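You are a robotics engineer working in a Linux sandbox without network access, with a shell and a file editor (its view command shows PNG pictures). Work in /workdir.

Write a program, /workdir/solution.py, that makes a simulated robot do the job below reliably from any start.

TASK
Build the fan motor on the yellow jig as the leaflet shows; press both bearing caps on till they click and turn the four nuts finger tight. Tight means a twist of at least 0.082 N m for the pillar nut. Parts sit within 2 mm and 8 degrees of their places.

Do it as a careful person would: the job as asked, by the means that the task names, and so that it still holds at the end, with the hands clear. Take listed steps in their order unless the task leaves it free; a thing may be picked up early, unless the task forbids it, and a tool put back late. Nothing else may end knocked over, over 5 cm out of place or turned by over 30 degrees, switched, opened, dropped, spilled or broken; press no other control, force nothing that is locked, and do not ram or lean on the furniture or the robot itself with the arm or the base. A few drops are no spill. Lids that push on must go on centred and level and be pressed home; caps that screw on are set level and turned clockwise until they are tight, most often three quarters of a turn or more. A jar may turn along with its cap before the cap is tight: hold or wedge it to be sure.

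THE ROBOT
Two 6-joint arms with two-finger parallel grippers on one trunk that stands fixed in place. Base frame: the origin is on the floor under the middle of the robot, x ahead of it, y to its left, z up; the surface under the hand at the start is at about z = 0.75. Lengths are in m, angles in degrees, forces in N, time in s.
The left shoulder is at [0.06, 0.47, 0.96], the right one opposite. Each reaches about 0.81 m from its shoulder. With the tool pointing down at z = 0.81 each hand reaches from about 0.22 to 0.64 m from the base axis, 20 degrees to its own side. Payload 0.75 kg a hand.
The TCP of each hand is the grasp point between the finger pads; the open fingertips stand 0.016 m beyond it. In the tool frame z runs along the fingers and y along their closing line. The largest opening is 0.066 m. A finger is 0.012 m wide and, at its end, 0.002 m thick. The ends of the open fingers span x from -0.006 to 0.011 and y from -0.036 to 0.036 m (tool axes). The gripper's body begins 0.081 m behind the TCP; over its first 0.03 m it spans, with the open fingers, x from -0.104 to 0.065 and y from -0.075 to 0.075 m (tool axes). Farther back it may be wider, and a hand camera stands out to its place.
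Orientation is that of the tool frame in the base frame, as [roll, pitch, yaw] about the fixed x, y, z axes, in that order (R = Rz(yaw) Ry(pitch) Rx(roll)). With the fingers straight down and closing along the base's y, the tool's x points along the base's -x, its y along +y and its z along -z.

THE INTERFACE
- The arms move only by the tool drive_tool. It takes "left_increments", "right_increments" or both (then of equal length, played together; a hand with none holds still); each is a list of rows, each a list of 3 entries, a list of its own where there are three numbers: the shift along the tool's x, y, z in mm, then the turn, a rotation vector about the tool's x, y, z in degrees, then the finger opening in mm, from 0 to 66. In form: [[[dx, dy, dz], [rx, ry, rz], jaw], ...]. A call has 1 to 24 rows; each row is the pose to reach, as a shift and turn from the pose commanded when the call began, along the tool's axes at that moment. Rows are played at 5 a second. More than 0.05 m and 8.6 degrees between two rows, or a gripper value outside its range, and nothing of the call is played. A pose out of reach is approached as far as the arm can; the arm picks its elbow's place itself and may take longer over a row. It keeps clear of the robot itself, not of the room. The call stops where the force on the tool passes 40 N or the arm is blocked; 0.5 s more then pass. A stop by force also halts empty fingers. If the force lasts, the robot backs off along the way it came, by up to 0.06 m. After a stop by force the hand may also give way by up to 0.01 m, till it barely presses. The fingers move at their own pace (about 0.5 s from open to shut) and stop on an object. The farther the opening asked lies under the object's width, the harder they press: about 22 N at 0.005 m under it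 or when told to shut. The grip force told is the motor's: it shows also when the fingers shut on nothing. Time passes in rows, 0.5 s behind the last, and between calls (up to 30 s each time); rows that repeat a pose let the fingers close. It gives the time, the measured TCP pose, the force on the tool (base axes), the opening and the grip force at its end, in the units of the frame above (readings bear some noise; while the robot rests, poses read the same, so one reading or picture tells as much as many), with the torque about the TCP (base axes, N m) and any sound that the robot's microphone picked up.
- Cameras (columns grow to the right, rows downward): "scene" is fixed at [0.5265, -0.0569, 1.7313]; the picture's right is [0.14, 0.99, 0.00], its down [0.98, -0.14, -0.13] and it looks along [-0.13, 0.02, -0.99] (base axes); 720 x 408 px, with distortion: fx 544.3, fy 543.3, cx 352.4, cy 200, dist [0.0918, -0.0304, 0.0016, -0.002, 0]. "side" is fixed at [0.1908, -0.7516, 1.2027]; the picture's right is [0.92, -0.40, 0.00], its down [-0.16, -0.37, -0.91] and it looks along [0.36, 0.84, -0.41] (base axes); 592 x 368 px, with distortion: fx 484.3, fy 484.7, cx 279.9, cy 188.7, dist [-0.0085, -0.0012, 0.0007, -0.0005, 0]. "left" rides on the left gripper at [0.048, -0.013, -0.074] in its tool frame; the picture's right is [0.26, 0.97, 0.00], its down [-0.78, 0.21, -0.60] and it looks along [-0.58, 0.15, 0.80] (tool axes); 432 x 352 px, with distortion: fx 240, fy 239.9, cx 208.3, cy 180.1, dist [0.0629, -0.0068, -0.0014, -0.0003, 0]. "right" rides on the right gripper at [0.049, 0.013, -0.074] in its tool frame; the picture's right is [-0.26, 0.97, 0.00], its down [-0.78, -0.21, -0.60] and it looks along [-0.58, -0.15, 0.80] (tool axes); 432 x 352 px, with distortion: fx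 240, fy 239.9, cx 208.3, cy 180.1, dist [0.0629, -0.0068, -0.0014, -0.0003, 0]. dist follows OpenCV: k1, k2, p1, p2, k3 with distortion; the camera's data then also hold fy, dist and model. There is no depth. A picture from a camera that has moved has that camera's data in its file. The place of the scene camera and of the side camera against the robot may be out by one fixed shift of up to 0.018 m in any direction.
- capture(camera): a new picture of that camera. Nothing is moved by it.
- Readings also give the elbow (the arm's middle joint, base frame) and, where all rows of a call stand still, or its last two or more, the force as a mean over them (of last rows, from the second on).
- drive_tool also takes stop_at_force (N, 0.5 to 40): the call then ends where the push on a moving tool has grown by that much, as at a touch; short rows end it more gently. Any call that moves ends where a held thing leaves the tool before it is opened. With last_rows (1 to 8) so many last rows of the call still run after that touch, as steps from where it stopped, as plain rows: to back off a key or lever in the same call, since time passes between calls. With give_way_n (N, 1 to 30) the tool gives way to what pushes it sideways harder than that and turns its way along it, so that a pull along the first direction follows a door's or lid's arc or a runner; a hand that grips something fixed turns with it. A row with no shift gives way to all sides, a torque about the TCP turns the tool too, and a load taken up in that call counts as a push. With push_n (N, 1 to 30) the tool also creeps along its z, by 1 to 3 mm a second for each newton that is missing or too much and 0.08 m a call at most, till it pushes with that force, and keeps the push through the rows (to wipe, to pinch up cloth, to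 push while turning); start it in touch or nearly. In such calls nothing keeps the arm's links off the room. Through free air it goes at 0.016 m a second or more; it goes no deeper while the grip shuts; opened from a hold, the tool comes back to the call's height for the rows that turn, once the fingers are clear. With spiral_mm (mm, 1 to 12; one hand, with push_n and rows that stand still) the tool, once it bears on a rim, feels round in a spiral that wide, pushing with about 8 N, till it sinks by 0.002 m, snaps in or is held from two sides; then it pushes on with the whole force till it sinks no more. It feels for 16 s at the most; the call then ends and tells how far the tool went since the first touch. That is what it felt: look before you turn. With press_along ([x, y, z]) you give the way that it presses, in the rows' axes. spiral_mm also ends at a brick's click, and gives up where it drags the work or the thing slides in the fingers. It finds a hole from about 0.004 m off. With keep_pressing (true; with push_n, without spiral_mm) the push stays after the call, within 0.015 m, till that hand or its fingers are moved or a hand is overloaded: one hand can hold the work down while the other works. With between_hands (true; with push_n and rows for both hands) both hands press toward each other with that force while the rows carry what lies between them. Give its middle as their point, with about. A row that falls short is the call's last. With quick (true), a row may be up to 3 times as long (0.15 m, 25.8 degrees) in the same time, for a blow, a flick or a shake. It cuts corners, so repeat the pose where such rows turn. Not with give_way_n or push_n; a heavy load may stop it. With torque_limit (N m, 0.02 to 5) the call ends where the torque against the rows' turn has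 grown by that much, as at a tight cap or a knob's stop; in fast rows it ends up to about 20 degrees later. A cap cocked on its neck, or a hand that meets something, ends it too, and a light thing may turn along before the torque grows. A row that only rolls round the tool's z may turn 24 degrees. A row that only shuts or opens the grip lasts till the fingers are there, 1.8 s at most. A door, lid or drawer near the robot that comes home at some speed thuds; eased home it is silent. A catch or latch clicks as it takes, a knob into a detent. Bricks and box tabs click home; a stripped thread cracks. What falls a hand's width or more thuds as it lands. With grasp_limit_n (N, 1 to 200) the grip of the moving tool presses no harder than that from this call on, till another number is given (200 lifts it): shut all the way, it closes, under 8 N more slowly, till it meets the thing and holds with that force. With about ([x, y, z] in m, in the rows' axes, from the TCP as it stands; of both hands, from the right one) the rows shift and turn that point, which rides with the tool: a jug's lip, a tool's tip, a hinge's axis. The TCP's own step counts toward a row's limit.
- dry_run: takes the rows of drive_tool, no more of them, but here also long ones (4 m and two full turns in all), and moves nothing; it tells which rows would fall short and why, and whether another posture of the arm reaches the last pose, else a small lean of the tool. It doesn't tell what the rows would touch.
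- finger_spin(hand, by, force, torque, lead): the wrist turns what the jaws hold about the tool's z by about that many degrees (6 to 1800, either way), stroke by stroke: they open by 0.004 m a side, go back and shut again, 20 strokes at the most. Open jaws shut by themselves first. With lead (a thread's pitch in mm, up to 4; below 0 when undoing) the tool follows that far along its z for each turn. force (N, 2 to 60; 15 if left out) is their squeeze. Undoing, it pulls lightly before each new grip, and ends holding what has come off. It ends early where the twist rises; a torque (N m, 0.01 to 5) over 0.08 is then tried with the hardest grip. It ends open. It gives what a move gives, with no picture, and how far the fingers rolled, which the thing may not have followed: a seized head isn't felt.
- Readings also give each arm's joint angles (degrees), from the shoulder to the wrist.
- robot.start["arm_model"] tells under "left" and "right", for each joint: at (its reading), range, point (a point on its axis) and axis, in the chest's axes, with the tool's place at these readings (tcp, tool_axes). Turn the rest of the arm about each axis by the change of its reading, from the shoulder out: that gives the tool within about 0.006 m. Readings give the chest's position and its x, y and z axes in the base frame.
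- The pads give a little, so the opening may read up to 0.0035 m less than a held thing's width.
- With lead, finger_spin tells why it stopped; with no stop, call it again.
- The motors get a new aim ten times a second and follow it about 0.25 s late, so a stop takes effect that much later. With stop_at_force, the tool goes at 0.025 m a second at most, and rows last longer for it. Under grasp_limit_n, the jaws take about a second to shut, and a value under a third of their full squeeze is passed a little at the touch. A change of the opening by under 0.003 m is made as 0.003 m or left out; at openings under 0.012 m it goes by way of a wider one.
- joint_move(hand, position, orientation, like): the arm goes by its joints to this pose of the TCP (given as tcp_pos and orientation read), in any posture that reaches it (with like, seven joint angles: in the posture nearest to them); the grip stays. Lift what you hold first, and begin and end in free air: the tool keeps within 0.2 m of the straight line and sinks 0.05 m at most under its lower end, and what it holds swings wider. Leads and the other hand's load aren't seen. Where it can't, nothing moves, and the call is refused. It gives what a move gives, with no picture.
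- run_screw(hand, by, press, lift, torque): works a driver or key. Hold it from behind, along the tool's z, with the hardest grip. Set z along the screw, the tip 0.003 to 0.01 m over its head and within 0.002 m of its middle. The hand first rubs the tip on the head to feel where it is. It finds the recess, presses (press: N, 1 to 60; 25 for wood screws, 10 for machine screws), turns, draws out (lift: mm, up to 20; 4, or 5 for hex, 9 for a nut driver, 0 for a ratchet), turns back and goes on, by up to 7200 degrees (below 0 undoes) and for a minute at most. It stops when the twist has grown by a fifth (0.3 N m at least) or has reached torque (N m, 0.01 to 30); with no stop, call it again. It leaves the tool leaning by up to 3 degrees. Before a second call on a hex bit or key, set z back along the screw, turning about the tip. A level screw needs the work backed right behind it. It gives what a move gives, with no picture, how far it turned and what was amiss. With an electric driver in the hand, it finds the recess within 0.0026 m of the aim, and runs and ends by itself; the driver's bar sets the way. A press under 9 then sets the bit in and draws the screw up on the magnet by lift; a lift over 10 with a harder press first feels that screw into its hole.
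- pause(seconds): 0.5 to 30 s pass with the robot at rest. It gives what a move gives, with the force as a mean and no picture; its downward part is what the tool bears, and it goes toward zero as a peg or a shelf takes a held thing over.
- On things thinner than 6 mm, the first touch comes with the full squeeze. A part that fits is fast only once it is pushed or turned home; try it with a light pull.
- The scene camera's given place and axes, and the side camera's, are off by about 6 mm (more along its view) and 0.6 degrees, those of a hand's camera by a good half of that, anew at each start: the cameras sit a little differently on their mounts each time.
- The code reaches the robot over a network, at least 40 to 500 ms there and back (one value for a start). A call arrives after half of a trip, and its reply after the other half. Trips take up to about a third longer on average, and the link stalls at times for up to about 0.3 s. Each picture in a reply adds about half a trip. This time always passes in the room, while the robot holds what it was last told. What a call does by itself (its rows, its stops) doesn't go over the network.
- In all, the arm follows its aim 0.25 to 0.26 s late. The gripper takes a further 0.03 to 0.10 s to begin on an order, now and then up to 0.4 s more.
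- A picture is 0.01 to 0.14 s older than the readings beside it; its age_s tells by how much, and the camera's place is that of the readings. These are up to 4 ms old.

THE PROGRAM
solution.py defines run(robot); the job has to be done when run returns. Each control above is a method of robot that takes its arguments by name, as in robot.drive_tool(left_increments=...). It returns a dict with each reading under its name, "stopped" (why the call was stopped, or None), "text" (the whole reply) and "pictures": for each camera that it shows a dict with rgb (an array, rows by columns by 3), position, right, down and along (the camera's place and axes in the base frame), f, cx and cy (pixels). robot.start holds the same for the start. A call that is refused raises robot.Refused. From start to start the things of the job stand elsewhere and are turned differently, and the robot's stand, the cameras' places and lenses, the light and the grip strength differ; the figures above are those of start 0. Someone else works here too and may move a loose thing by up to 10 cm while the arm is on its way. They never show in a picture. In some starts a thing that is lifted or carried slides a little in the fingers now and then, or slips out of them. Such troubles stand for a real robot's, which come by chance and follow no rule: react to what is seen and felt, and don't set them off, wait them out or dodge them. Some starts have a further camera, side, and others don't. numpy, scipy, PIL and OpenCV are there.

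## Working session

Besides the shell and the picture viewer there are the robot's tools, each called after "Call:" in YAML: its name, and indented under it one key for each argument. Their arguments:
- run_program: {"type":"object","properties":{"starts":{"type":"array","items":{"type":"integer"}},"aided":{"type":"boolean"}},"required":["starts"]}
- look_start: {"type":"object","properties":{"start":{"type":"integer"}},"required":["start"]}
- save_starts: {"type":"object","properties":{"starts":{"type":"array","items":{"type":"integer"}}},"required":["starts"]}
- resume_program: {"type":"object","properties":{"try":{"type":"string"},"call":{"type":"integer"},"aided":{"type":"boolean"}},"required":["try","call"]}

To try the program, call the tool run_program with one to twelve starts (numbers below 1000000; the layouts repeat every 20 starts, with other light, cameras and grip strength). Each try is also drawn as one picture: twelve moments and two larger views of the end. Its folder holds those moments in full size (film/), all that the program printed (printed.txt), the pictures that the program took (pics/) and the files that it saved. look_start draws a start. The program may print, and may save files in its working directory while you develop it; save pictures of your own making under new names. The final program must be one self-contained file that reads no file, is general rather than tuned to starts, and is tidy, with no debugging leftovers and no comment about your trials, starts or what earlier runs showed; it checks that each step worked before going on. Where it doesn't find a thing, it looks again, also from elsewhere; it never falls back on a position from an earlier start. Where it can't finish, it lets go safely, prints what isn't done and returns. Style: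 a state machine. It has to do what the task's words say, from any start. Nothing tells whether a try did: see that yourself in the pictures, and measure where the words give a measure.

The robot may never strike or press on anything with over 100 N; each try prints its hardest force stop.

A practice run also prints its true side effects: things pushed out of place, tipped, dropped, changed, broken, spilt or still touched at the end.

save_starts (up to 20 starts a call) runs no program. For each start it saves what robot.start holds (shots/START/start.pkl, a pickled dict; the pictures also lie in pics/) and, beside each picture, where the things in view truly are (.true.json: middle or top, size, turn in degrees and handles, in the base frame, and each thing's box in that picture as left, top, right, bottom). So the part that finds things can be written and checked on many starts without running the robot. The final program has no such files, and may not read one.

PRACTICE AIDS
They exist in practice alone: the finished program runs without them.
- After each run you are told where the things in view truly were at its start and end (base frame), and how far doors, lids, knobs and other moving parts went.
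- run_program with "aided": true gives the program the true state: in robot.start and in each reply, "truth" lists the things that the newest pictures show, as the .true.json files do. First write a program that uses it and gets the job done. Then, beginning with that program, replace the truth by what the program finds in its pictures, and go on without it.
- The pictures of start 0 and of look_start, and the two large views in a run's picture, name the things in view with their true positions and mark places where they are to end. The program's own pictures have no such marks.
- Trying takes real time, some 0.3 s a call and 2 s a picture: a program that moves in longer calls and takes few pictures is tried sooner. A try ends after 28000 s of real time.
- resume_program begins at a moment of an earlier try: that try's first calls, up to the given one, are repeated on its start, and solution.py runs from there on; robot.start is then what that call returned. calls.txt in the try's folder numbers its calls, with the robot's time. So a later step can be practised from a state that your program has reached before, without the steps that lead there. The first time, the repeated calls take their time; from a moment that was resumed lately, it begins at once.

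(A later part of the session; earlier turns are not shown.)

```bash
cd /workdir; cat src/g_job.py
```

```text
MOST_STRAIN = 3.15
# Where the hands look for a lost part: how far to their own side, with what heading and tilt, and how far ahead.
SEARCH_PLACES = ((.46, 15, 25, 0), (.4, 20, 5, -60), (.3, 15, 5, -170), (.59, 50, 12, 0), (.25, 30, 15, 0),
                 (.75, 0, 10, 0), (.45, 35, 20, 50), (.85, 0, 5, -170))
THREAD_PITCH, THREAD_START, FINGER_TIGHT, SPANNER = .8, 91.7, .082, 10.9


class State(Enum):
    SURVEY = auto()
    CHOOSE = auto()
    FIND = auto()
    PICK = auto()
    HAND_OVER = auto()
    FIT = auto()
    CHECK = auto()
    PRESS = auto()
    THREAD = auto()
    RUN_DOWN = auto()
    TIGHTEN = auto()
    NEXT = auto()
    RECOVER = auto()
    FINISH = auto()


class Plan(NamedTuple):
    score: float
    arm: Arm
    part: Body
    tilt: float
    take: float
    give: float
    jaw: float
    spot: np.ndarray = None


class Stroke(NamedTuple):
    arm: Arm
    tilt: float
    span: float
    first: float


def require(condition, otherwise, kind=Trouble):
    if not condition:
        raise kind(otherwise)


class Hands:
    """The two arms at the bench: seeing, and moving clear of the things and of each other."""

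    def __init__(self, robot):
        self.robot, self.bench = robot, None
        self.arms = [Arm(robot, 'left'), Arm(robot, 'right')]

    def other(self, arm):
        return self.arms[arm is self.arms[0]]

    def see(self, arms, *loose):
        """Take pictures with these hands, and fit the hands and some loosened bodies to them."""
        views = [arm.look() for arm in arms]
        tools = {arm: Frame(*arm.pose()) for arm in self.arms} | {view.arm: view.tool for view in views}
        things = self.bench.things
        for arm, tool in tools.items():
            if arm.load:
                arm.load.parent = tool
        for view in views:
            view.screens += fingers(tools[self.other(view.arm)], self.other(view.arm).gap)
            self.register(view, [b for b in things if b in self.bench.obstacles() and (b not in loose or b is self.bench.jig)])
        for body in loose:
            search([(view, [b for b in things if body in b.chain()]) for view in views], body, things, tries=100)
        fit([(view, things) for view in views], [view.tool for view in views] + list(loose), spans=(3, 2, 1.5))
        for view in views:
            view.arm.learn(view)
        for body in loose:
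            body.fix()
        self.bench.notice_gaps(views)
        return views

    def register(self, view, landmarks):
        """Find a view's place among some landmarks; if it fits badly where it should be, also farther off."""
        trials = []
        for spread in (1, 4):
            search([(view, landmarks)], view.arm.expect(view, spread).tool, self.bench.things, tries=60 * spread)
            share = fit([(view, landmarks)], [view.tool], self.bench.things, spans=(3, 2))[0].agreement()[0]
            trials.append((share - .02 * spread, view.tool.R, view.tool.p, view.tool.prior))
            if share > .6:
                break
        _, view.tool.R, view.tool.p, view.tool.prior = max(trials, key=lambda trial: trial[0])

    def room(self, arm, pose, hand):
        """How far a hand at a pose is from the things and from the mat."""
        R, p = pose
        return min(clearance(R, p, hand, self.bench.obstacles(), 15), (hand @ R[2]).min() + p[2] - self.bench.jig.p[2] - 4)

    def route(self, arm, R, p, jaw):
        """Joint readings up, across and down to a pose, as three lists."""
        A, b = arm.pose(arm.goal)
        hands = [hand_skin(arm.gap, arm.load)] + ([] if arm.load else [hand_skin(jaw)])
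        for z in max(b[2], p[2]) + np.arange(0, 200, 10):
            start, end = np.r_[b[:2], z], np.r_[p[:2], z]
            q0, q1 = arm.joints(A, start), arm.joints(R, end)
            way = np.linspace(q0, q1, arm.rows_between(q0, q1, 12, 5) + 1)
            if all(self.room(arm, arm.pose(q), hand) > 11 for q in way for hand in hands):
                break
        return (arm.line(A, start, 14) if z > b[2] + 1 else [], arm.swing(q0, q1),
                arm.line(R, p, 18, (R, end)) if z > p[2] + 1 else [])

    def travel(self, arm, R, p, jaw=None, alone=False):
        """Go to a pose over the things; the other hand gives way first if it has to."""
        jaw = arm.jaw if jaw is None else jaw
        up, across, down = self.route(arm, R, p, jaw)
        if not alone:
            self.make_room(arm, [arm.pose(q) for q in up + across + down])
        arm.follow(up + across + down, [arm.jaw] * len(up) + [jaw] * len(across + down))

    def make_room(self, arm, poses):
        other = self.other(arm)
        there = other.pose()
        if not other.load and min(apart(pose, there) for pose in poses) < 14:
            self.withdraw(other)

    def withdraw(self, arm):
        """Draw a hand back to its own side."""
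        z = self.bench.jig.p[2]
        self.travel(arm, attitude(30 * arm.side, 25), np.array([400, -250 * arm.side, z + 180]), OPEN, alone=True)

    def back_off(self, arm):
        """Rise from a part that has been let go, to where the camera sees it."""
        R, p = arm.pose(arm.goal)
        for _ in range(2):
            with suppress(Slip):
                arm.go(R, p + 20 * UP, pace=7)
                return self.travel(arm, R, p + 25 * UP - 70 * R[:, 2], OPEN)

    def watch(self, arm, parts, worker):
        """Bring a hand's camera to where it sees these parts while the other hand works."""
        pose = lookout(arm, parts, worker, self.bench.obstacles())
        if pose is None:
            self.withdraw(arm)
        elif np.linalg.norm(pose[1] - arm.pose()[1]) > 12 or np.linalg.norm(to_rv(pose[0] @ arm.pose()[0].T)) > 4:
            self.travel(arm, *pose, OPEN)

    def lift(self, arm, height):
        """Raise what a hand has gripped; far out, where the shoulder is too weak for it, by the other joints."""
        R, p = arm.pose(arm.goal)
        if arm.strain(arm.goal) < MOST_STRAIN:
            arm.go(R, p + height * UP, pace=8)
            if arm.q[1] < arm.goal[1] + 1.5:
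                return
            arm.halt()
        inward, hand = bearing(arm.shoulder - p), hand_skin(arm.gap, arm.load)
        paths = [self.hauling(arm, inward + turn) for turn in (0, -20, 20)]
        path = max(paths, key=lambda path: min(min(self.room(arm, arm.pose(q), hand) for q in path[4:]), 8))
        self.make_room(arm, [arm.pose(q) for q in path])
        arm.follow(path)

    @staticmethod
    def hauling(arm, direction):
        """Joint readings up and then along a direction, with the shoulder still and the hand yawing instead."""
        (R, p), yaw, path = arm.pose(arm.goal), 0, []
        for shift in [7.5 * UP] * 4 + [Rz(direction) @ [7.5, 0, 0]] * 16:
            p = p + shift
            while arm.joints(Rz(yaw) @ R, p)[1] < arm.goal[1] and abs(yaw) < 70:
                yaw -= .25 * arm.side
            path.append(arm.joints(Rz(yaw) @ R, p))
            path[-1][1] = arm.goal[1]
        return path

    def let_go(self, arm, jaw):
        """Open a hand on what it has set down."""
        arm.load.parent = Frame(*arm.pose())
        arm.load.move_to(None)
        heavy, arm.load, arm.weight = arm.weight > 1, None, 0.
        if heavy:
            arm.follow([arm.goal])
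        arm.grip(min(jaw, OPEN), grasp_limit_n=200)


class Job(Hands):
    """The state machine that builds the motor. Each state's method returns the next state."""

    def __init__(self, robot):
        super().__init__(robot)
        self.state, self.failed, self.lost, self.plan, self.unseen = State.SURVEY, None, False, None, []
        self.done = self.troubles = self.clicks = 0
        self.attitude, self.stroke, self.idle = np.eye(3), None, 0.

    def run(self):
        while self.state:
            self.state = self.advance()

    def advance(self):
        try:
            return getattr(self, self.state.name.lower())()
        except (Trouble, self.robot.Refused) as trouble:
            print(f'{self.state.name.lower()}, step {self.done + 1}: {trouble}')
            self.troubles += 4 if self.state is State.FIND else 1
            if self.state is State.FINISH:
                return None
            if self.state is not State.RECOVER:
                self.failed, self.lost = self.state, isinstance(trouble, Lost)
            return State.RECOVER if self.troubles < 8 else State.FINISH

    @property
    def step(self):
        return STEPS[self.done]

    def axis(self, guide, height):
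        """The point, at a height over the mat, on the line along which a guide takes the step's part."""
        R, p = self.guide(guide).world()
        p = p + R @ [*self.step.at, 0]
        return p + R[:, 2] * (self.bench.jig.p[2] + height - p[2]) / R[2, 2]

    def guide(self, name):
        return max((b for b in self.bench.built() if b.name == name), key=lambda b: b.world()[1][2])

    def seat(self, height):
        return self.axis(self.step.stages[-1][0], height)

    def carrying(self, point, yaw=None):
        """The tool's pose that holds the part at a point, as upright as the arm's reach allows.
        A small part may lean a little."""
        plan = self.plan
        R = upright(plan.part, plan.give, bearing(self.bench.jig.R[:, 0]) if yaw is None else yaw)
        back = to_rv(attitude(plan.give, plan.tilt) @ R.T)
        for _ in range(8):
            if ease(plan.arm.joints(R, point - R @ plan.part.p)) < -.4:
                R = rv(back / 8) @ R
        if KINDS[self.step.name].weight or np.linalg.norm(to_rv(R @ self.attitude.T)) > 3:
            self.attitude = R
        return self.attitude, point - self.attitude @ plan.part.p

    def held_at(self, point=np.zeros(3)):
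        """Where a point of the held part is, by the arm's readings."""
        R, p = self.plan.arm.pose()
        return R @ (self.plan.part.R @ point + self.plan.part.p) + p

    def held_height(self):
        return self.held_at()[2] - self.bench.jig.p[2]

    def holds(self, arm):
        return -4.5 < arm.gap - self.step.width < 2

    def look_round(self, across, heading, tilt, ahead=0):
        """Bring each hand's camera over its own side of the mat."""
        mat = self.bench.mat
        reach = np.abs(mat.R[1, :2]) @ self.bench.mat_half
        for arm in self.arms:
            self.travel(arm, *vantage(arm, mat.p + [ahead, -arm.side * across * reach, 0], heading * arm.side, tilt), OPEN)

    def survey(self):
        """Find the jig, the mat and the parts."""
        for arm in self.arms:
            arm.halt()
        guesses = []
        for camera in self.robot.start['pictures']:
            if not guesses:
                pic = self.robot.capture(camera=camera)['pictures'][camera]
                guesses = guess_jig(View(pic, Frame(camera_axes(pic), np.array(pic['position']) * 1000)))
        require(guesses, 'no camera shows the jig')
        self.bench = bench = Bench(guesses[0])
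        views, jigs = zip(*[self.sight_jig(arm) for arm in self.arms])
        bench.anchor(views, jigs)
        for view in views:
            view.arm.learn(view)
        views = list(views) + self.see(self.arms)
        bench.outline(views)
        bench.discover(views, [name for name in bench.missing() if KINDS[name].radius > 10])
        bench.adjust(views)
        self.look_round(.59, 50, 12)
        views += self.see(self.arms)
        bench.adjust(views)
        bench.forget(views, .55)
        bench.complete(views)
        bench.adjust(views)
        bench.outline(views)
        for view in views[-2:]:
            view.arm.learn(view)
        return State.CHOOSE

    def sight_jig(self, arm):
        """A hand's first view of the jig, and the jig as it shows there. The hand ends over its own side of the mat."""
        centre = self.bench.jig.p
        for aside, heading in ((30, 30), (0, 45), (70, 15)):
            self.travel(arm, *vantage(arm, centre + [25, -arm.side * aside, 0], heading * arm.side, 25), OPEN)
            view = arm.look()
            for p in guess_jig(view):
                jig = try_out(view, 'jig', p, [], 13, lean=3.5)
                if credit([view], jig, []) > .65:
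                    self.travel(arm, *vantage(arm, centre + [25, -arm.side * 140, 0], 15 * arm.side, 25), OPEN)
                    return view, jig
        raise Trouble(f'the {arm.name} hand does not see the jig')

    def find(self):
        """Look for the missing parts from one place after another."""
        bench = self.bench
        for place in SEARCH_PLACES:
            self.look_round(*place)
            views, known = self.see(self.arms), list(bench.things)
            bench.complete(views, astray=True)
            for part in [b for b in bench.things if b not in known]:
                self.confirm(part, views)
            if not bench.missing():
                break
        self.unseen = bench.missing()
        require(bench.loose(self.step.name), f'no {self.step.name} is to be seen')
        return State.CHOOSE

    def confirm(self, part, views):
        """Look at a part that has turned up from another side, and find it anew in all the views."""
        seer = max(views, key=lambda view: resemblance([view], part, self.bench.things)[2])
        arm = min(self.arms, key=lambda arm: np.linalg.norm(part.p - arm.shoulder))
        self.watch(arm, [part], [seer.tool.world()])
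        self.bench.drop(part)
        self.bench.discover(views + self.see([arm]), [part.name], astray=True)

    def weigh_up(self, arm, part, spot=None):
        """The best way for an arm to take a part to its seat, or to a spot on the table."""
        step, bench, plans = self.step, self.bench, []
        bodies = bench.obstacles(part)
        for tilt in step.tilts:
            taking = -np.inf
            for play in (12, 6):
                if taking < .2:
                    score, heading = best_heading(arm, step, part.p, bearing(part.R[:, 0]), tilt, [step.width + play],
                                                  bodies, (0, 25, 50))
                    if score - (12 - play) / 30 > taking:
                        taking, take, jaw = score - (12 - play) / 30, heading, min(step.width + play + 1, OPEN)
            if spot is not None:
                giving, give = best_heading(arm, step, spot, 0, tilt, [step.width + 6], bodies, (0, 25, 50))
            elif step.name == 'nut':
                giving, give = best_start(arm, step, self.seat(step.low), tilt, bodies)
            else:
                giving, give = best_heading(arm, step, self.seat(step.low + 3), bearing(bench.jig.R[:, 0]), tilt,
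                                            [step.width, step.width + 5], bodies, (0, 10, 25, 45, 65))
            plans.append(Plan(min(taking, giving) - .08 * len(plans), arm, part, tilt, take, give, jaw, spot))
            if plans[-1].score > .6:
                break
        return max(plans, key=lambda plan: plan.score)

    def table_spot(self):
        """A free place on the table before the mat, which both arms reach."""
< truncated lines 343-388 >
...period else 0)
        require(abs(heading - plan.take) < 15, f'the {step.name} is turned otherwise than it seemed')
        miss = arm.settle(*grasp_pose(step, part.p, heading, plan.tilt), *((1.2, 1.2) if kind.weight else (.8, .7)))
        require(miss[2] < 3, f'the fingers do not get down to the {step.name}')
        arm.grip(0, grasp_limit_n=2 if step.name == 'felt' else 200)
        require(self.holds(arm), f'the fingers have not shut on the {step.name}')
        if step.name == 'nut':
            part.R = Rz(heading)
        part.move_to(Frame(*arm.pose()))
        part.p[1] = 0
        arm.load, arm.weight, arm.goal = part, kind.weight, arm.q
        self.lift(arm, 50 if step.name == 'armature' else 30)
        self.track([arm])
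        return State.FIT if plan.spot is None else State.HAND_OVER

    def track(self, arms, *loose):
        """See how the held part sits in the fingers; if it fits badly where it was, also farther off."""
        arm, part, trials = self.plan.arm, self.plan.part, []
        R, p = part.R, part.p
        for shift, turn in ((1, 3.5), (4, 12)):
            require(self.holds(arm), f'the {part.name} has left the fingers', Slip)
            part.R, part.p = R, p
            part.loosen((shift, .35 * shift, shift), (turn / 2, turn, turn / 2))
            share = resemblance(self.see(arms, part, *loose), part, self.bench.things)[0]
            trials.append((share - .015 * shift, part.R, part.p))
            if share > .42:
                break
            loose = ()
        share, part.R, part.p = max(trials, key=lambda trial: trial[0])
        require(share > .22, f'the {part.name} is not seen in the fingers')

    def set_down(self, spot):
        """Stand the held part on a spot and let go of it."""
        arm, part = self.plan.arm, self.plan.part
        self.travel(arm, *self.carrying(spot + 12 * UP, 0))
        self.track([arm])
        arm.go(*self.carrying(spot - 3 * UP, 0), pace=3)
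        self.let_go(arm, self.step.width + 12)
        part.R = Rz(bearing(part.R[:, 0]))
        self.back_off(arm)
        self.see([arm], part.loosen((2, 2, 1.5), (.01, .01, 3)))

    def hand_over(self):
        """Leave the part where the other arm reaches it."""
        self.set_down(self.plan.spot)
        return State.CHOOSE

    def enter(self, guide, entry, tolerance):
        """Centre the held part over a guide and start it on."""
        arm, part, step = self.plan.arm, self.plan.part, self.step
        nose = min(part.shape.slabs[:, 5].min(), 0) * UP
        low = max(entry - 7, step.low)
        on = max(entry - 3, step.rest + 2.5, low + 3.5)
        for attempt in range(3):
            for _ in range(3):
                arm.settle(*self.carrying(self.axis(guide, entry + 4)), tolerance, 1.5, part.R @ nose + part.p)
                self.track(self.arms, *self.loosened(guide))
                if np.hypot(*(self.held_at(nose) - self.axis(guide, entry))[:2]) < tolerance + .2:
                    break
            arm.sink(max(self.held_height() - low, 1))
            if self.held_height() > on:
                self.wiggle(self.axis(guide, low))
            if self.held_height() <= on:
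                return
            arm.go(*self.carrying(self.axis(guide, entry + 10)), pace=5)
        raise Trouble(f'the {step.name} does not go on')

    def loosened(self, guide):
        """The guide, freed for a fit as far as it has play."""
        body = self.guide(guide)
        if guide == 'armature':
            return [body.loosen((.3, .3, .3), (.7, .7, .01))]
        return [body.loosen((.4, .4, .2), .01)] if guide == 'bush' else []

    def wiggle(self, point, width=2.2):
        """Feel round a point with the held part."""
        R, p = self.carrying(point)
        arm = self.plan.arm
        arm.follow([arm.joints(R, p + Rz(a) @ [r * width, 0, 0]) for r in (.45, .7, 1) for a in np.arange(7) * 360 / 7]
                   + [arm.joints(R, p)])

    def lower(self):
        """Run the held part down its guide; where it catches, ease off and feel round."""
        arm, step = self.plan.arm, self.step
        if step.low < step.stages[-1][1] - 7:
            arm.go(*self.carrying(self.seat(step.low)), pace=6)
        for width in (2.5, 3.5, 4.5):
            if self.held_height() < step.low + 5.5:
                return
            self.wiggle(self.seat(self.held_height() - 2), width)
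            arm.go(*self.carrying(self.seat(step.low)), pace=4)

    def fit(self):
        """Bring the held part over its seat and lower it all the way."""
        arm, step = self.plan.arm, self.step
        guide, entry, _ = step.stages[0]
        self.post_watcher()
        self.travel(arm, *self.carrying(self.axis(guide, max(entry, ROD_TOP) + 17)))
        self.track(self.arms, *self.loosened(guide))
        self.clicks = arm.clicks
        for stage in step.stages:
            self.enter(*stage)
        if step.name == 'nut':
            return State.THREAD
        self.lower()
        self.let_go(arm, step.width + (8 if KINDS[step.name].weight else 5))
        self.back_off(arm)
        return State.CHECK

    def check(self):
        """See that the part sits in its place. After a trouble, the pictures have to show it more clearly."""
        step, part, bench = self.step, self.plan.part, self.bench
        if step.name == 'nut':
            self.sight_nut(part.p[2] if part.parent else THREAD_START)
            return State.RUN_DOWN
        seat, square = self.seat(step.rest), KINDS[step.name].period == 90
        for spread, least in ((1.2, .4), (2.5, .5)):
            part.R, part.p, part.parent = bench.jig.R.copy(), seat.copy(), None
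            part.loosen(spread * np.array([1, 1, 3.3 if square else 1.7]), spread * np.array([2, 2, 1.7 if square else .01]))
            edges, colour, _ = resemblance(self.see(self.arms, part), part, bench.things)
            off = part.p - seat
            if edges + min(colour, .1) > least + .08 * bool(self.troubles) and off[2] > -4:
                break
        else:
            raise Lost(f'the {step.name} is not seen in its place')
        require(np.hypot(*off[:2]) < 2.5 and off[2] < 2.5 and slant(part.R) < 8, f'the {step.name} is not seated')
        if step.name != 'armature':
            part.R = Rz(bearing(part.R[:, 0]))
        part.move_to(bench.jig)
        return State.PRESS if step.name == 'cap' else State.NEXT

    def press(self):
        """Press the cap with the fingertips, harder and harder, till it clicks."""
        arm, cap = self.plan.arm, self.plan.part
        R = attitude(self.plan.give, self.plan.tilt)
        p = cap.world()[1] + cap.shape.slabs[0, 6] * UP - R @ [10.9, 0, TIP]
        self.travel(arm, R, p + 15 * UP, 18)
        self.see(self.arms, cap.loosen((.5, .5, .5), .01))
        p = cap.world()[1] + cap.shape.slabs[0, 6] * UP - R @ [10.9, 0, TIP]
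        arm.settle(R, p + 4 * UP, .8, 1.5)
        arm.sink(4)
        aim, give = arm.aim, -np.degrees(arm.forward(arm.q)[2][2]) / 1000 / PRESS_STIFFNESS
        for force in (6, 11, 16, 21, 26, 31):
            arm.drive([aim + give * (force - 2.5), aim + give * force])
            if (arm.clicks > self.clicks and force > 10) or arm.force[2] > 32:
                break
        arm.drive([aim + give * force / 2, aim])
        self.back_off(arm)
        require(arm.clicks > self.clicks, 'the cap has not clicked')
        self.see(self.arms, cap.loosen((.5, .5, 1), .01))
        return State.NEXT

    def thread(self):
        """Give the nut a first turn while pressing it onto its rod, so that the thread holds it, and let go."""
        arm, step = self.plan.arm, self.step
        (R, p), centre = arm.pose(arm.goal), self.seat(step.low)
        arm.follow([arm.joints(Rz(-a) @ R, centre + Rz(-a) @ (p - centre) - min(a / 2, 3) * UP)
                    for a in np.linspace(0, FIRST_TURN, 9)[1:]])
        self.let_go(arm, step.width + 8)
        self.plan.part.move_to(self.bench.jig)
        return State.RUN_DOWN

    def nut_pose(self, heading):
        """The tool's pose with the fingertips on the nut."""
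        height = max(self.plan.part.p[2] - THREAD_PITCH / 2, self.step.rest)
        return grasp_pose(self.step, self.seat(height), heading, self.stroke.tilt)

    def arc(self):
        """Joint readings along a clockwise stroke round the nut."""
        arm, _, span, first = self.stroke
        return [arm.joints(*self.nut_pose(h)) for h in np.linspace(first, first - span, int(span / 7) + 2)]

    def straddle(self):
        """Bring the open fingers round the nut, to where a stroke begins."""
        arm, pose = self.stroke.arm, self.nut_pose(self.stroke.first)
        if np.linalg.norm(arm.miss(*pose)) > 2:
            arm.settle(*pose, 1.2, 1.6)

    def rehearse(self):
        """Go through a stroke step by step with open fingers, so that the arm learns its errors and its friction there.
        Returns the twist that the arm reads with nothing to turn."""
        arm, arc, twists = self.stroke.arm, self.arc(), []
        for path in (arc[1:], arc[-2::-1]):
            for q in path:
                arm.follow([q])
                arm.retrim()
                twists.append(arm.torque[2])
            arm.jump(arm.goal)
            self.see([arm])
        return np.median(twists[:len(arc) - 1])

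    def unwind(self, arc):
        """Open the fingers and go back to the start of a stroke."""
        arm = self.stroke.arm
        reached = np.linalg.norm(arc - arm.goal, axis=1).argmin()
        arm.follow([arm.goal] * 2 + arc[reached::-1], self.step.width + 8)

    def spin(self, jaw):
        """One stroke with the fingers barely shut, like a spanner's, so that they don't drag the jig about."""
        arm, arc = self.stroke.arm, self.arc()
        turn, back = [arm.goal] * 2 + arc[1:], [arc[-1]] * 2 + arc[-2::-1]
        try:
            arm.follow(turn + back, [jaw] * len(turn) + [self.step.width + 8] * len(back))
        except Slip:
            self.unwind(arc)

    def wrench(self):
        """One slow stroke at full squeeze. It ends where the nut takes the twist and forces the fingers apart."""
        arm, arc, tight = self.stroke.arm, self.arc(), False
        with suppress(Slip):
            arm.grip(0)
            for q in arc[1:]:
                if self.holds(arm) and not tight:
                    arm.follow([q])
                    tight = arm.torque[2] - self.idle > 1.5 * FINGER_TIGHT and arm.gap > self.step.width - .5
        self.unwind(arc)
        return tight

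    def sight_nut(self, height):
        """See where the jig is now and how far down its rod the nut is, which should be at about this height."""
        arm, nut, bench = self.plan.arm, self.plan.part, self.bench
        arm.jump(arm.goal)
        bench.drop(nut)
        view, = self.see([arm], bench.shaken())
        found = try_out(view, 'nut', self.seat(height), bench.things, (.3, .3, 1.5))
        nut.R, nut.p, nut.parent = found.R, found.p, None
        bench.things.append(nut.move_to(bench.jig))
        require(resemblance([view], nut, bench.things)[0] > .45, 'the nut is not seen on its rod', Lost)

    def take_up_stroke(self):
        """Choose the arm and the tilt that turn the nut farthest in one stroke, and bring that hand to it."""
        step, plan = self.step, self.plan
        seat, bodies = self.seat(step.rest), self.bench.obstacles(plan.part)
        strokes = [Stroke(arm, tilt, *widest_stroke(arm, step, seat, tilt, bodies)) for arm in self.arms for tilt in step.tilts]
        self.stroke = max(strokes, key=lambda s: s.span + 12 * (s.arm is plan.arm) - s.tilt / 5)
        arm = self.stroke.arm
        require(self.stroke.span >= 35, 'there is no room to turn the nut')
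        if arm is not plan.arm:
            self.withdraw(plan.arm)
        self.plan = plan._replace(arm=arm)
        self.make_room(arm, [arm.pose(q) for q in self.arc()])
        R, p = self.nut_pose(self.stroke.first)
        self.travel(arm, R, p + 22 * UP, step.width + 8)
        self.sight_nut(plan.part.p[2])
        self.straddle()

    def run_down(self):
        """Turn the nut down its rod, a turn at a time, till it goes no farther. Where it lags, the fingers shut closer."""
        self.take_up_stroke()
        self.idle = self.rehearse()
        nut, jaw = self.plan.part, SPANNER
        while jaw > SPANNER - 4:
            before = nut.p[2]
            self.straddle()
            for _ in range(3 if self.stroke.span > 60 else 6):
                self.spin(jaw)
            self.sight_nut(max(before - THREAD_PITCH, self.step.rest))
            if before - nut.p[2] < .45:
                if nut.p[2] < self.step.rest + 2:
                    return State.TIGHTEN
                jaw -= .8
        raise Trouble('the nut does not run down')

    def tighten(self):
        """Turn the nut at full squeeze till it has twice withstood the twist that is asked for."""
        proofs = 0
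        for _ in range(12):
            self.straddle()
            proofs += self.wrench()
            self.sight_nut(self.plan.part.p[2])
            if proofs == 2:
                self.back_off(self.plan.arm)
                return State.NEXT
        raise Trouble('the nut is not tight')

    def next(self):
        print(f'step {self.done + 1} is done: {self.step.name}')
        self.done, self.troubles = self.done + 1, 0
        return State.CHOOSE if self.done < len(STEPS) else State.FINISH

    def recover(self):
        """Get clear of the things and take the step up again from where it stands."""
        if self.failed in (State.SURVEY, State.CHOOSE, State.FIND):
            return State.SURVEY if self.failed is State.SURVEY else State.FIND
        arm, part = self.plan.arm, self.plan.part
        if arm.load and self.holds(arm) and self.failed is not State.THREAD:
            return State.FIT if self.plan.spot is None else State.HAND_OVER
        if self.failed is State.CHECK and not self.lost:
            self.plan = self.weigh_up(arm, part)
            require(self.plan.score > -.3, f'the {part.name} cannot be taken off again')
            return State.PICK
        if arm.load:
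            self.let_go(arm, self.step.width + 5)
        else:
            arm.grip(min(max(arm.gap, self.step.width + 5), OPEN), grasp_limit_n=200)
        if self.failed is not State.CHECK:
            self.back_off(arm)
        if self.failed not in (State.PICK, State.HAND_OVER, State.CHECK):
            return State.CHECK
        if self.lost or self.troubles > 1:
            self.bench.drop(part)
        return State.CHOOSE

    def finish(self):
        """Set down what is held, draw both hands back and tell what isn't done."""
        print('not done:', ', '.join(step.name for step in STEPS[self.done:]) or 'nothing')
        for arm in self.arms:
            if arm.load:
                self.set_down(self.table_spot())
        for arm in self.arms if self.bench else ():
            self.withdraw(arm)


def run(robot):
    Job(robot).run()
```

```bash
cd /workdir; sed -n 340,392p src/g_job.py; cat src/a_geo.py src/d_parts.py src/e_plan.py
```

```text
    def table_spot(self):
        """A free place on the table before the mat, which both arms reach."""
        bench, kind = self.bench, KINDS[self.step.name]
        places = [np.array([x, y]) for x in np.arange(500, 280, -4.) for y in (0, 40, -40, 80, -80)]
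        places = [xy for xy in places if bench.off_mat(xy) > 56
                  and all(np.linalg.norm(b.p[:2] - xy) > 80 for b in bench.loose() if b is not self.plan.part)]
        xy = min(places, key=lambda xy: np.linalg.norm(xy - [500, 0]) + abs(xy[1]))
        return np.r_[xy, bench.floor(xy) + FOOT.get(self.step.name, 0)]

    def choose(self):
        """Decide which part to take with which arm; where neither reaches both it and its seat, it is handed over."""
        parts = self.bench.loose(self.step.name)
        if not parts or set(self.bench.missing()) - set(self.unseen):
            return State.FIND
        pairs = sorted(product(self.arms, parts),
                       key=lambda pair: (pair[0].name != self.step.hand, np.linalg.norm(pair[1].p - pair[0].shoulder)))
        plans = []
        for arm, part in pairs:
            plan = self.weigh_up(arm, part)
            plans.append(plan._replace(score=plan.score - (.4 + .2 * KINDS[part.name].weight) * (arm.name != self.step.hand)))
            if plans[-1].score > .1:
                break
        self.plan = max(plans, key=lambda plan: plan.score)
        if self.plan.score < -.1:
            spot = self.table_spot()
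            self.plan = max((self.weigh_up(arm, part, spot) for arm, part in pairs
                             if np.linalg.norm(part.p - spot) > 30), key=lambda plan: plan.score, default=self.plan)
        require(self.plan.score > -.3, f'the {self.step.name} is out of reach')
        return State.PICK

    def post_watcher(self):
        """Put the free hand where it sees the part go on."""
        step, plan = self.step, self.plan
        heights = [entry for _, entry, _ in step.stages[::-1]]
        parts = [Body(plan.part.shape, p=self.seat(z), name=step.name) for z in heights]
        worker = [grasp_pose(step, self.seat(z), plan.give, plan.tilt) for z in heights + [step.low, 125, 160]]
        worker.append((worker[0][0], worker[0][1] + 25 * UP - 70 * worker[0][0][:, 2]))
        self.watch(self.other(plan.arm), parts, worker)

    def pick(self):
        """Grip the part and lift it."""
        step, plan, bench = self.step, self.plan, self.bench
        arm, part, kind = plan.arm, plan.part, KINDS[step.name]
        R, p = grasp_pose(step, part.p, plan.take, plan.tilt)
        self.travel(arm, R, p + 25 * UP, plan.jaw)
        views = self.see([arm], part.loosen((2, 2, .3), (.01, .01, {0: .01, 60: 20, 90: 5}[kind.period])))
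        require(resemblance(views, part, bench.things)[0] > .33, f'the {step.name} is not where it was', Lost)
        heading = plan.take + (wrap(bearing(part.R[:, 0]) - plan.take, kind.period) if kind.period else 0)
        require(abs(heading - plan.take) < 15, f'the {step.name} is turned otherwise than it seemed')
        miss = arm.settle(*grasp_pose(step, part.p, heading, plan.tilt), *((1.2, 1.2) if kind.weight else (.8, .7)))
        require(miss[2] < 3, f'the fingers do not get down to the {step.name}')
        arm.grip(0, grasp_limit_n=2 if step.name == 'felt' else 200)
from contextlib import suppress
from enum import Enum, auto
from itertools import product
from typing import NamedTuple

import cv2
import numpy as np
from scipy.spatial import ConvexHull, cKDTree
from scipy.spatial.transform import Rotation as Rot

UP = np.array([0., 0., 1.])


def unit(v):
    return v / np.maximum(np.linalg.norm(v, axis=-1, keepdims=True), 1e-12)


def rv(v):
    """The rotation matrix of a rotation vector in degrees."""
    return cv2.Rodrigues(np.radians(np.asarray(v, float)))[0]


def to_rv(R):
    return Rot.from_matrix(R).as_rotvec(degrees=True)


def Ry(a):
    c, s = np.cos(np.radians(a)), np.sin(np.radians(a))
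    return np.array([[c, 0, s], [0, 1, 0], [-s, 0, c]])


def Rz(a):
    c, s = np.cos(np.radians(a)), np.sin(np.radians(a))
    return np.array([[c, -s, 0], [s, c, 0], [0, 0, 1]])


def wrap(a, period=360):
    return (a + period / 2) % period - period / 2


def bearing(v):
    return np.degrees(np.arctan2(v[1], v[0]))


def slant(R):
    """How many degrees a frame's z leans from the vertical."""
    return np.degrees(np.arccos(np.clip(R[2, 2], -1, 1)))


def attitude(heading, tilt):
    """The tool's axes with its closing line level and its fingers pointing down and, by tilt, along heading."""
    return Rz(heading) @ Ry(180 - tilt)


def corners(k):
    return [(k, k), (-k, k), (-k, -k), (k, -k)]
ROD_PITCH, ROD_RADIUS, ROD_TOP, JIG_TOP, SHAFT_TOP = 22.5, 2.25, 95.3, 23.8, 96.9


def jig_shape():
    s = Shape(3).block(50.3, 6.8, 0, JIG_TOP).ring(6.3, JIG_TOP)
    for at in corners(ROD_PITCH):
        s.wall(ROD_RADIUS, JIG_TOP, ROD_TOP - 3, at).slab(ROD_RADIUS, JIG_TOP, ROD_TOP, at=at)
    return s


def plate(z0, z1, hole=0., corner=5.4, bore=2.9):
    s = Shape(2).block(29.05, corner, z0, z1, hole)
    for at in corners(ROD_PITCH):
        s.ring(bore, z1, at)
    return s


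def nut_shape():
    s = Shape().ring(2.35, 17.8)
    tips = [Rz(60 * k) @ [6.83, 0, 0] for k in range(6)]
    for a, b in zip(tips, np.roll(tips, 1, 0)):
        s.line(a, b).line(a + 17.8 * UP, b + 17.8 * UP).line(a, a + 17.8 * UP)
    return s.slab(5.9, 0, 17.8).hull([a * .98 + z * UP for a in tips for z in (.1, 17.7)])


class Kind(NamedTuple):
    """A kind of thing. Its patch is a ring (inner and outer radius, height) that shows its colour, which is given
    against the mat's as brightness, red less blue, and green less the two."""
    shape: Shape
    count: int
    period: int
    radius: float
    patch: tuple
    colour: tuple
    stand: float = 0
    weight: float = 0


KINDS = {
    'jig': Kind(jig_shape(), 1, 90, 68, (10, 45, JIG_TOP), (.14, 1.47, .28)),
    'rear bell': Kind(plate(0, 19.5, 25.2).slab(29, 0, 3.7, 5.4, 4.8).ring(25.2, 19.5).ring(25.2, 3.9).ring(8.45, 4.6),
                      1, 90, 39, (10, 27, 11), (-.9, .28, -.01), weight=.6),
    'front bell': Kind(plate(0, 19.8).ring(8.55, 21.5).ring(4.85, 19.8), 1, 90, 39, (10, 27, 16), (.4, .34, .01),
                       weight=.6),
    'stator': Kind(plate(0, 19.7, corner=5, bore=2.8).slab(23, 19.7, 27, hole=18), 1, 90, 39, (18.5, 22.5, 26),
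                   (-.45, 1.39, 0), stand=10.1, weight=3.6),
    'armature': Kind(Shape(2).tube(17.5, 0, 21.7).wall(3.55, 21.7, 94.5).ring(2.4, SHAFT_TOP).slab(3.5, -31, SHAFT_TOP),
                     1, 0, 17.5, (5, 16, 20), (.13, .42, .03), stand=34.3, weight=2),
    'bush': Kind(Shape().ring(6.6, 10.4).ring(4, 10.4).wall(7.25, 3, 8).ring(6.6, 0).slab(6.6, 0, 10.4).slab(7.25, 2.5, 8.5),
                 2, 0, 7.25, (2, 6.5, 6), (-.63, 1.1, .15)),
    'felt': Kind(Shape().tube(11.4, 0, 7.1, 7.8).ring(7.8, 0), 2, 0, 11.4, (8.3, 11, 6), (.64, .39, .03)),
    'cap': Kind(Shape().tube(14.7, 0, 12.6, 5.75), 2, 0, 14.7, (6.5, 13.5, 12), (.08, .51, .04)),
    'spacer': Kind(Shape().tube(7.5, 0, 13, 4.4), 1, 0, 7.5, (4.5, 7, 11), (.37, .41, .04)),
    'washer': Kind(Shape().tube(6.4, 0, 2.2, 3.3), 4, 0, 6.4, (3.5, 6, 2), (-.22, 1.04, -.23), stand=10.4),
    'nut': Kind(nut_shape(), 4, 60, 6.8, (0, 5, 10), (-.8, 1.35, .32), stand=1.8),
}
ARMATURE_BLOCK = Shape().slab(25, 0, 31)
FOOT = {'stator': 8.}
class Step(NamedTuple):
    """A step of the leaflet. Heights are those of the part's underside over the mat."""
    name: str
    hand: str
    tilts: tuple
    grip: tuple
    width: float
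    stages: tuple
    low: float
    rest: float
    at: tuple = (0, 0)


RODS, SHAFT = ('jig', ROD_TOP, .55), 139.5
ROD_ORDER = [(ROD_PITCH * x, ROD_PITCH * y) for x, y in ((1, 1), (1, -1), (-1, 1), (-1, -1))]
STEPS = [
    Step('rear bell', 'right', (22, 28, 35), (10, 5.9), 58.1, (RODS,), 21.5, 23.8),
    Step('bush', 'left', (37, 40), (7.2, 7.8), 14.5, (('rear bell', 28, .7),), 25.5, 27.5),
    Step('felt', 'left', (37, 40), (5.8, 7.8), 22.8, (('bush', 38, .5),), 29, 30.4),
    Step('cap', 'left', (37, 40), (10, 7), 29.4, (('rear bell', 37.2, .55),), 28.7, 29.4),
    Step('stator', 'right', (49, 45), (11, 5.9), 58.1, (RODS,), 41.3, 43.2),
    Step('armature', 'left', (48, 44), (66, 5.9), 7.1, (('rear bell', 72, .5),), 40, 42.6),
    Step('spacer', 'left', (41, 45), (7, 7), 15, (('armature', SHAFT, .5),), 64, 65),
    Step('front bell', 'right', (28, 35), (10, 5.9), 58.1, (('armature', SHAFT - 16, .8), RODS), 61, 63.3),
    Step('bush', 'right', (28, 35, 41), (5, 7), 14.5, (('armature', SHAFT, .4),), 81.3, 83.6),
    Step('felt', 'right', (28, 35, 41), (4, 7), 22.8, (('armature', SHAFT, 1.5), ('bush', 94.2, .5)), 83, 85.9),
    Step('cap', 'right', (28, 35, 41), (7, 7), 29.4, (('armature', SHAFT, .8), ('bush', 93, .55)), 84.4, 85),
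    *[Step('washer', 'right', (22, 28, 34, 40), (-.5, 7.5), 12.8, (RODS,), 88, 83.6, at) for at in ROD_ORDER],
    *[Step('nut', 'right', (25, 30, 35, 40, 45, 50), (13, 5.9), 12.2, (RODS,), 90.2, 86.6, at) for at in ROD_ORDER],
]
TIP, FIRST_TURN = 16.1, 20
OPEN_HAND = cKDTree(hand_skin(OPEN))
HAND_SKETCH = OPEN_HAND.data[np.unique((OPEN_HAND.data // 14).astype(int), axis=0, return_index=True)[1]]


def apart(one, other):
    """The least distance between two hands at these poses, up to 60 mm."""
    (R, p), (A, b) = one, other
    if np.linalg.norm(p - b) > 520:
        return 60.
    return min(OPEN_HAND.query((HAND_SKETCH @ R.T + p - b) @ A, distance_upper_bound=60)[0].min(), 60.)


def ease(q):
    """How well the arm moves at these joint angles: 1 is at ease, below 0 it is too near a limit or a singularity."""
    return min(1, (q[2] - 33) / 14, (q[4] - 14) / 14, (122 - q[4]) / 10, (66 - q[1]) / 4,
               (165 - abs(q[3])) / 20, (165 - abs(q[5])) / 20)


def grasp_pose(step, point, heading, tilt):
    """The tool's pose with the fingertips on a step's part that stands at a point."""
    R = attitude(heading, tilt)
    return R, point + step.grip[0] * UP - R @ [step.grip[1], 0, TIP]


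def rate_grasp(arm, step, point, heading, tilt, hands, bodies, ups):
    """How good a grasp is for the arm and for the room round the fingers, also some way above: 1 at best, below 0 bad."""
    R, p = grasp_pose(step, point, heading, tilt)
    score = min(ease(arm.joints(R, p + up * UP)) for up in (ups[0], ups[-1]))
    for hand, up in product(hands, ups):
        if score > -.3:
            score = min(score, (clearance(R, p + up * UP, hand, bodies, 6) + 1) / 6)
    return score


def best_heading(arm, step, point, yaw, tilt, gaps, bodies, ups):
    """The best of the headings from which an arm can hold a part at a point, with its score."""
    ahead, period = bearing(point - arm.shoulder), KINDS[step.name].period
    headings = ahead + wrap(yaw + np.arange(0, 360, period or 5) - ahead)
    hands = [hand_skin(min(gap, OPEN)) for gap in gaps]
    liked = 0 if period == 90 else ahead
    return max((rate_grasp(arm, step, point, h, tilt, hands, bodies, ups) - abs(h - liked) / 400, h)
               for h in headings if abs(h - ahead) < 75)


def rate_turns(arm, step, point, tilt, bodies):
    """Headings round a nut, 5 degrees apart, and how good each is for an arm."""
    hands = [hand_skin(gap) for gap in (step.width - 1, step.width + 8)]
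    headings = bearing(point - arm.shoulder) + np.arange(-80, 81, 5)
    return headings, [rate_grasp(arm, step, point, h, tilt, hands, bodies, (-1, 6)) for h in headings]


def best_start(arm, step, point, tilt, bodies):
    """The best heading from which an arm can give a nut its first turn, with its score."""
    (headings, rates), n = rate_turns(arm, step, point, tilt, bodies), FIRST_TURN // 5
    return max((min(rates[k - n:k + 1]) + rates[k] / 10, headings[k]) for k in range(n, len(rates)))


def widest_stroke(arm, step, point, tilt, bodies):
    """The widest clockwise sweep of headings over which an arm can turn a nut: its span and its first heading.
    Since the shutting fingers square the nut, more than a whole number of flats gains nothing."""
    best, span = (0, 0), -5
    for heading, rate in zip(*rate_turns(arm, step, point, tilt, bodies)):
        span = span + 5 if rate > .3 else -5
        best = max(best, (span, heading))
    span = min(best[0], 120 if best[0] >= 120 else 60)
    return span, best[1] - (best[0] - span) / 2


def upright(part, heading, yaw):
    """The tool's axes that hold a part upright, at about this heading and, if the part is square, at this yaw."""
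    up = part.R[:, 2]
    y = unit(np.array([0, 1., 0]) - up * up[1])
    R = Rz(heading) @ np.array([np.cross(y, up), y, up])
    return Rz(wrap(yaw - bearing(R @ part.R[:, 0]), 90)) @ R if KINDS[part.name].period == 90 else R


def vantage(arm, point, heading, tilt, height=235):
    """The pose from which a hand's camera, at this height over a point, sees it clear of the fingers."""
    R = attitude(heading, tilt)
    ray = R @ arm.mount.R @ [0, -.3, 1]
    return R, point + ray * height / ray[2] - R @ arm.mount.p


def lookout(arm, parts, worker, bodies):
    """A pose from which a hand's camera sees some parts from the side while the other hand goes through its poses."""
    X = np.concatenate([patch_points(part) for part in parts])
    X[:, 2] += max(0, parts[0].shape.slabs[:, 6].min() - KINDS[parts[0].name].patch[2])
    point, eye, (A, b) = X.mean(0), arm.mount.p, worker[0]
    across = unit((point - A @ eye - b)[:2])
    choices = []
    for heading, tilt, away, dip in product(bearing(point - arm.shoulder) + np.arange(-50, 51, 10), (15, 25, 35, 45, 55),
                                            (140, 160, 185, 220), (0, 12, 22)):
        R = attitude(heading, tilt)
        ray = R @ arm.mount.R @ [0, -np.sin(np.radians(dip)), np.cos(np.radians(dip))]
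        choices.append((away / 60 + 2 * abs(unit(ray[:2]) @ across) + abs(ray[2] + .5) * 2 + dip / 60,
                        R, point - ray * away - R @ eye))
    best, screens = (np.inf, None, None), bodies + fingers(Frame(A, b), 2 * KINDS[parts[0].name].radius)
    for cost, R, p in sorted(choices, key=lambda c: c[0]):
        if (cost < best[0] and ease(arm.joints(R, p)) > .2 and all(apart((R, p), pose) > 28 for pose in worker)
                and clearance(R, p, OPEN_HAND.data, bodies) > 20):
            hidden = 1 - unhidden(X, R @ eye + p, screens + fingers(Frame(R, p), OPEN)).mean()
            best = min(best, (cost + 3 * hidden, R, p), key=lambda c: c[0])
    return best[1:] if best[1] is not None else None
```

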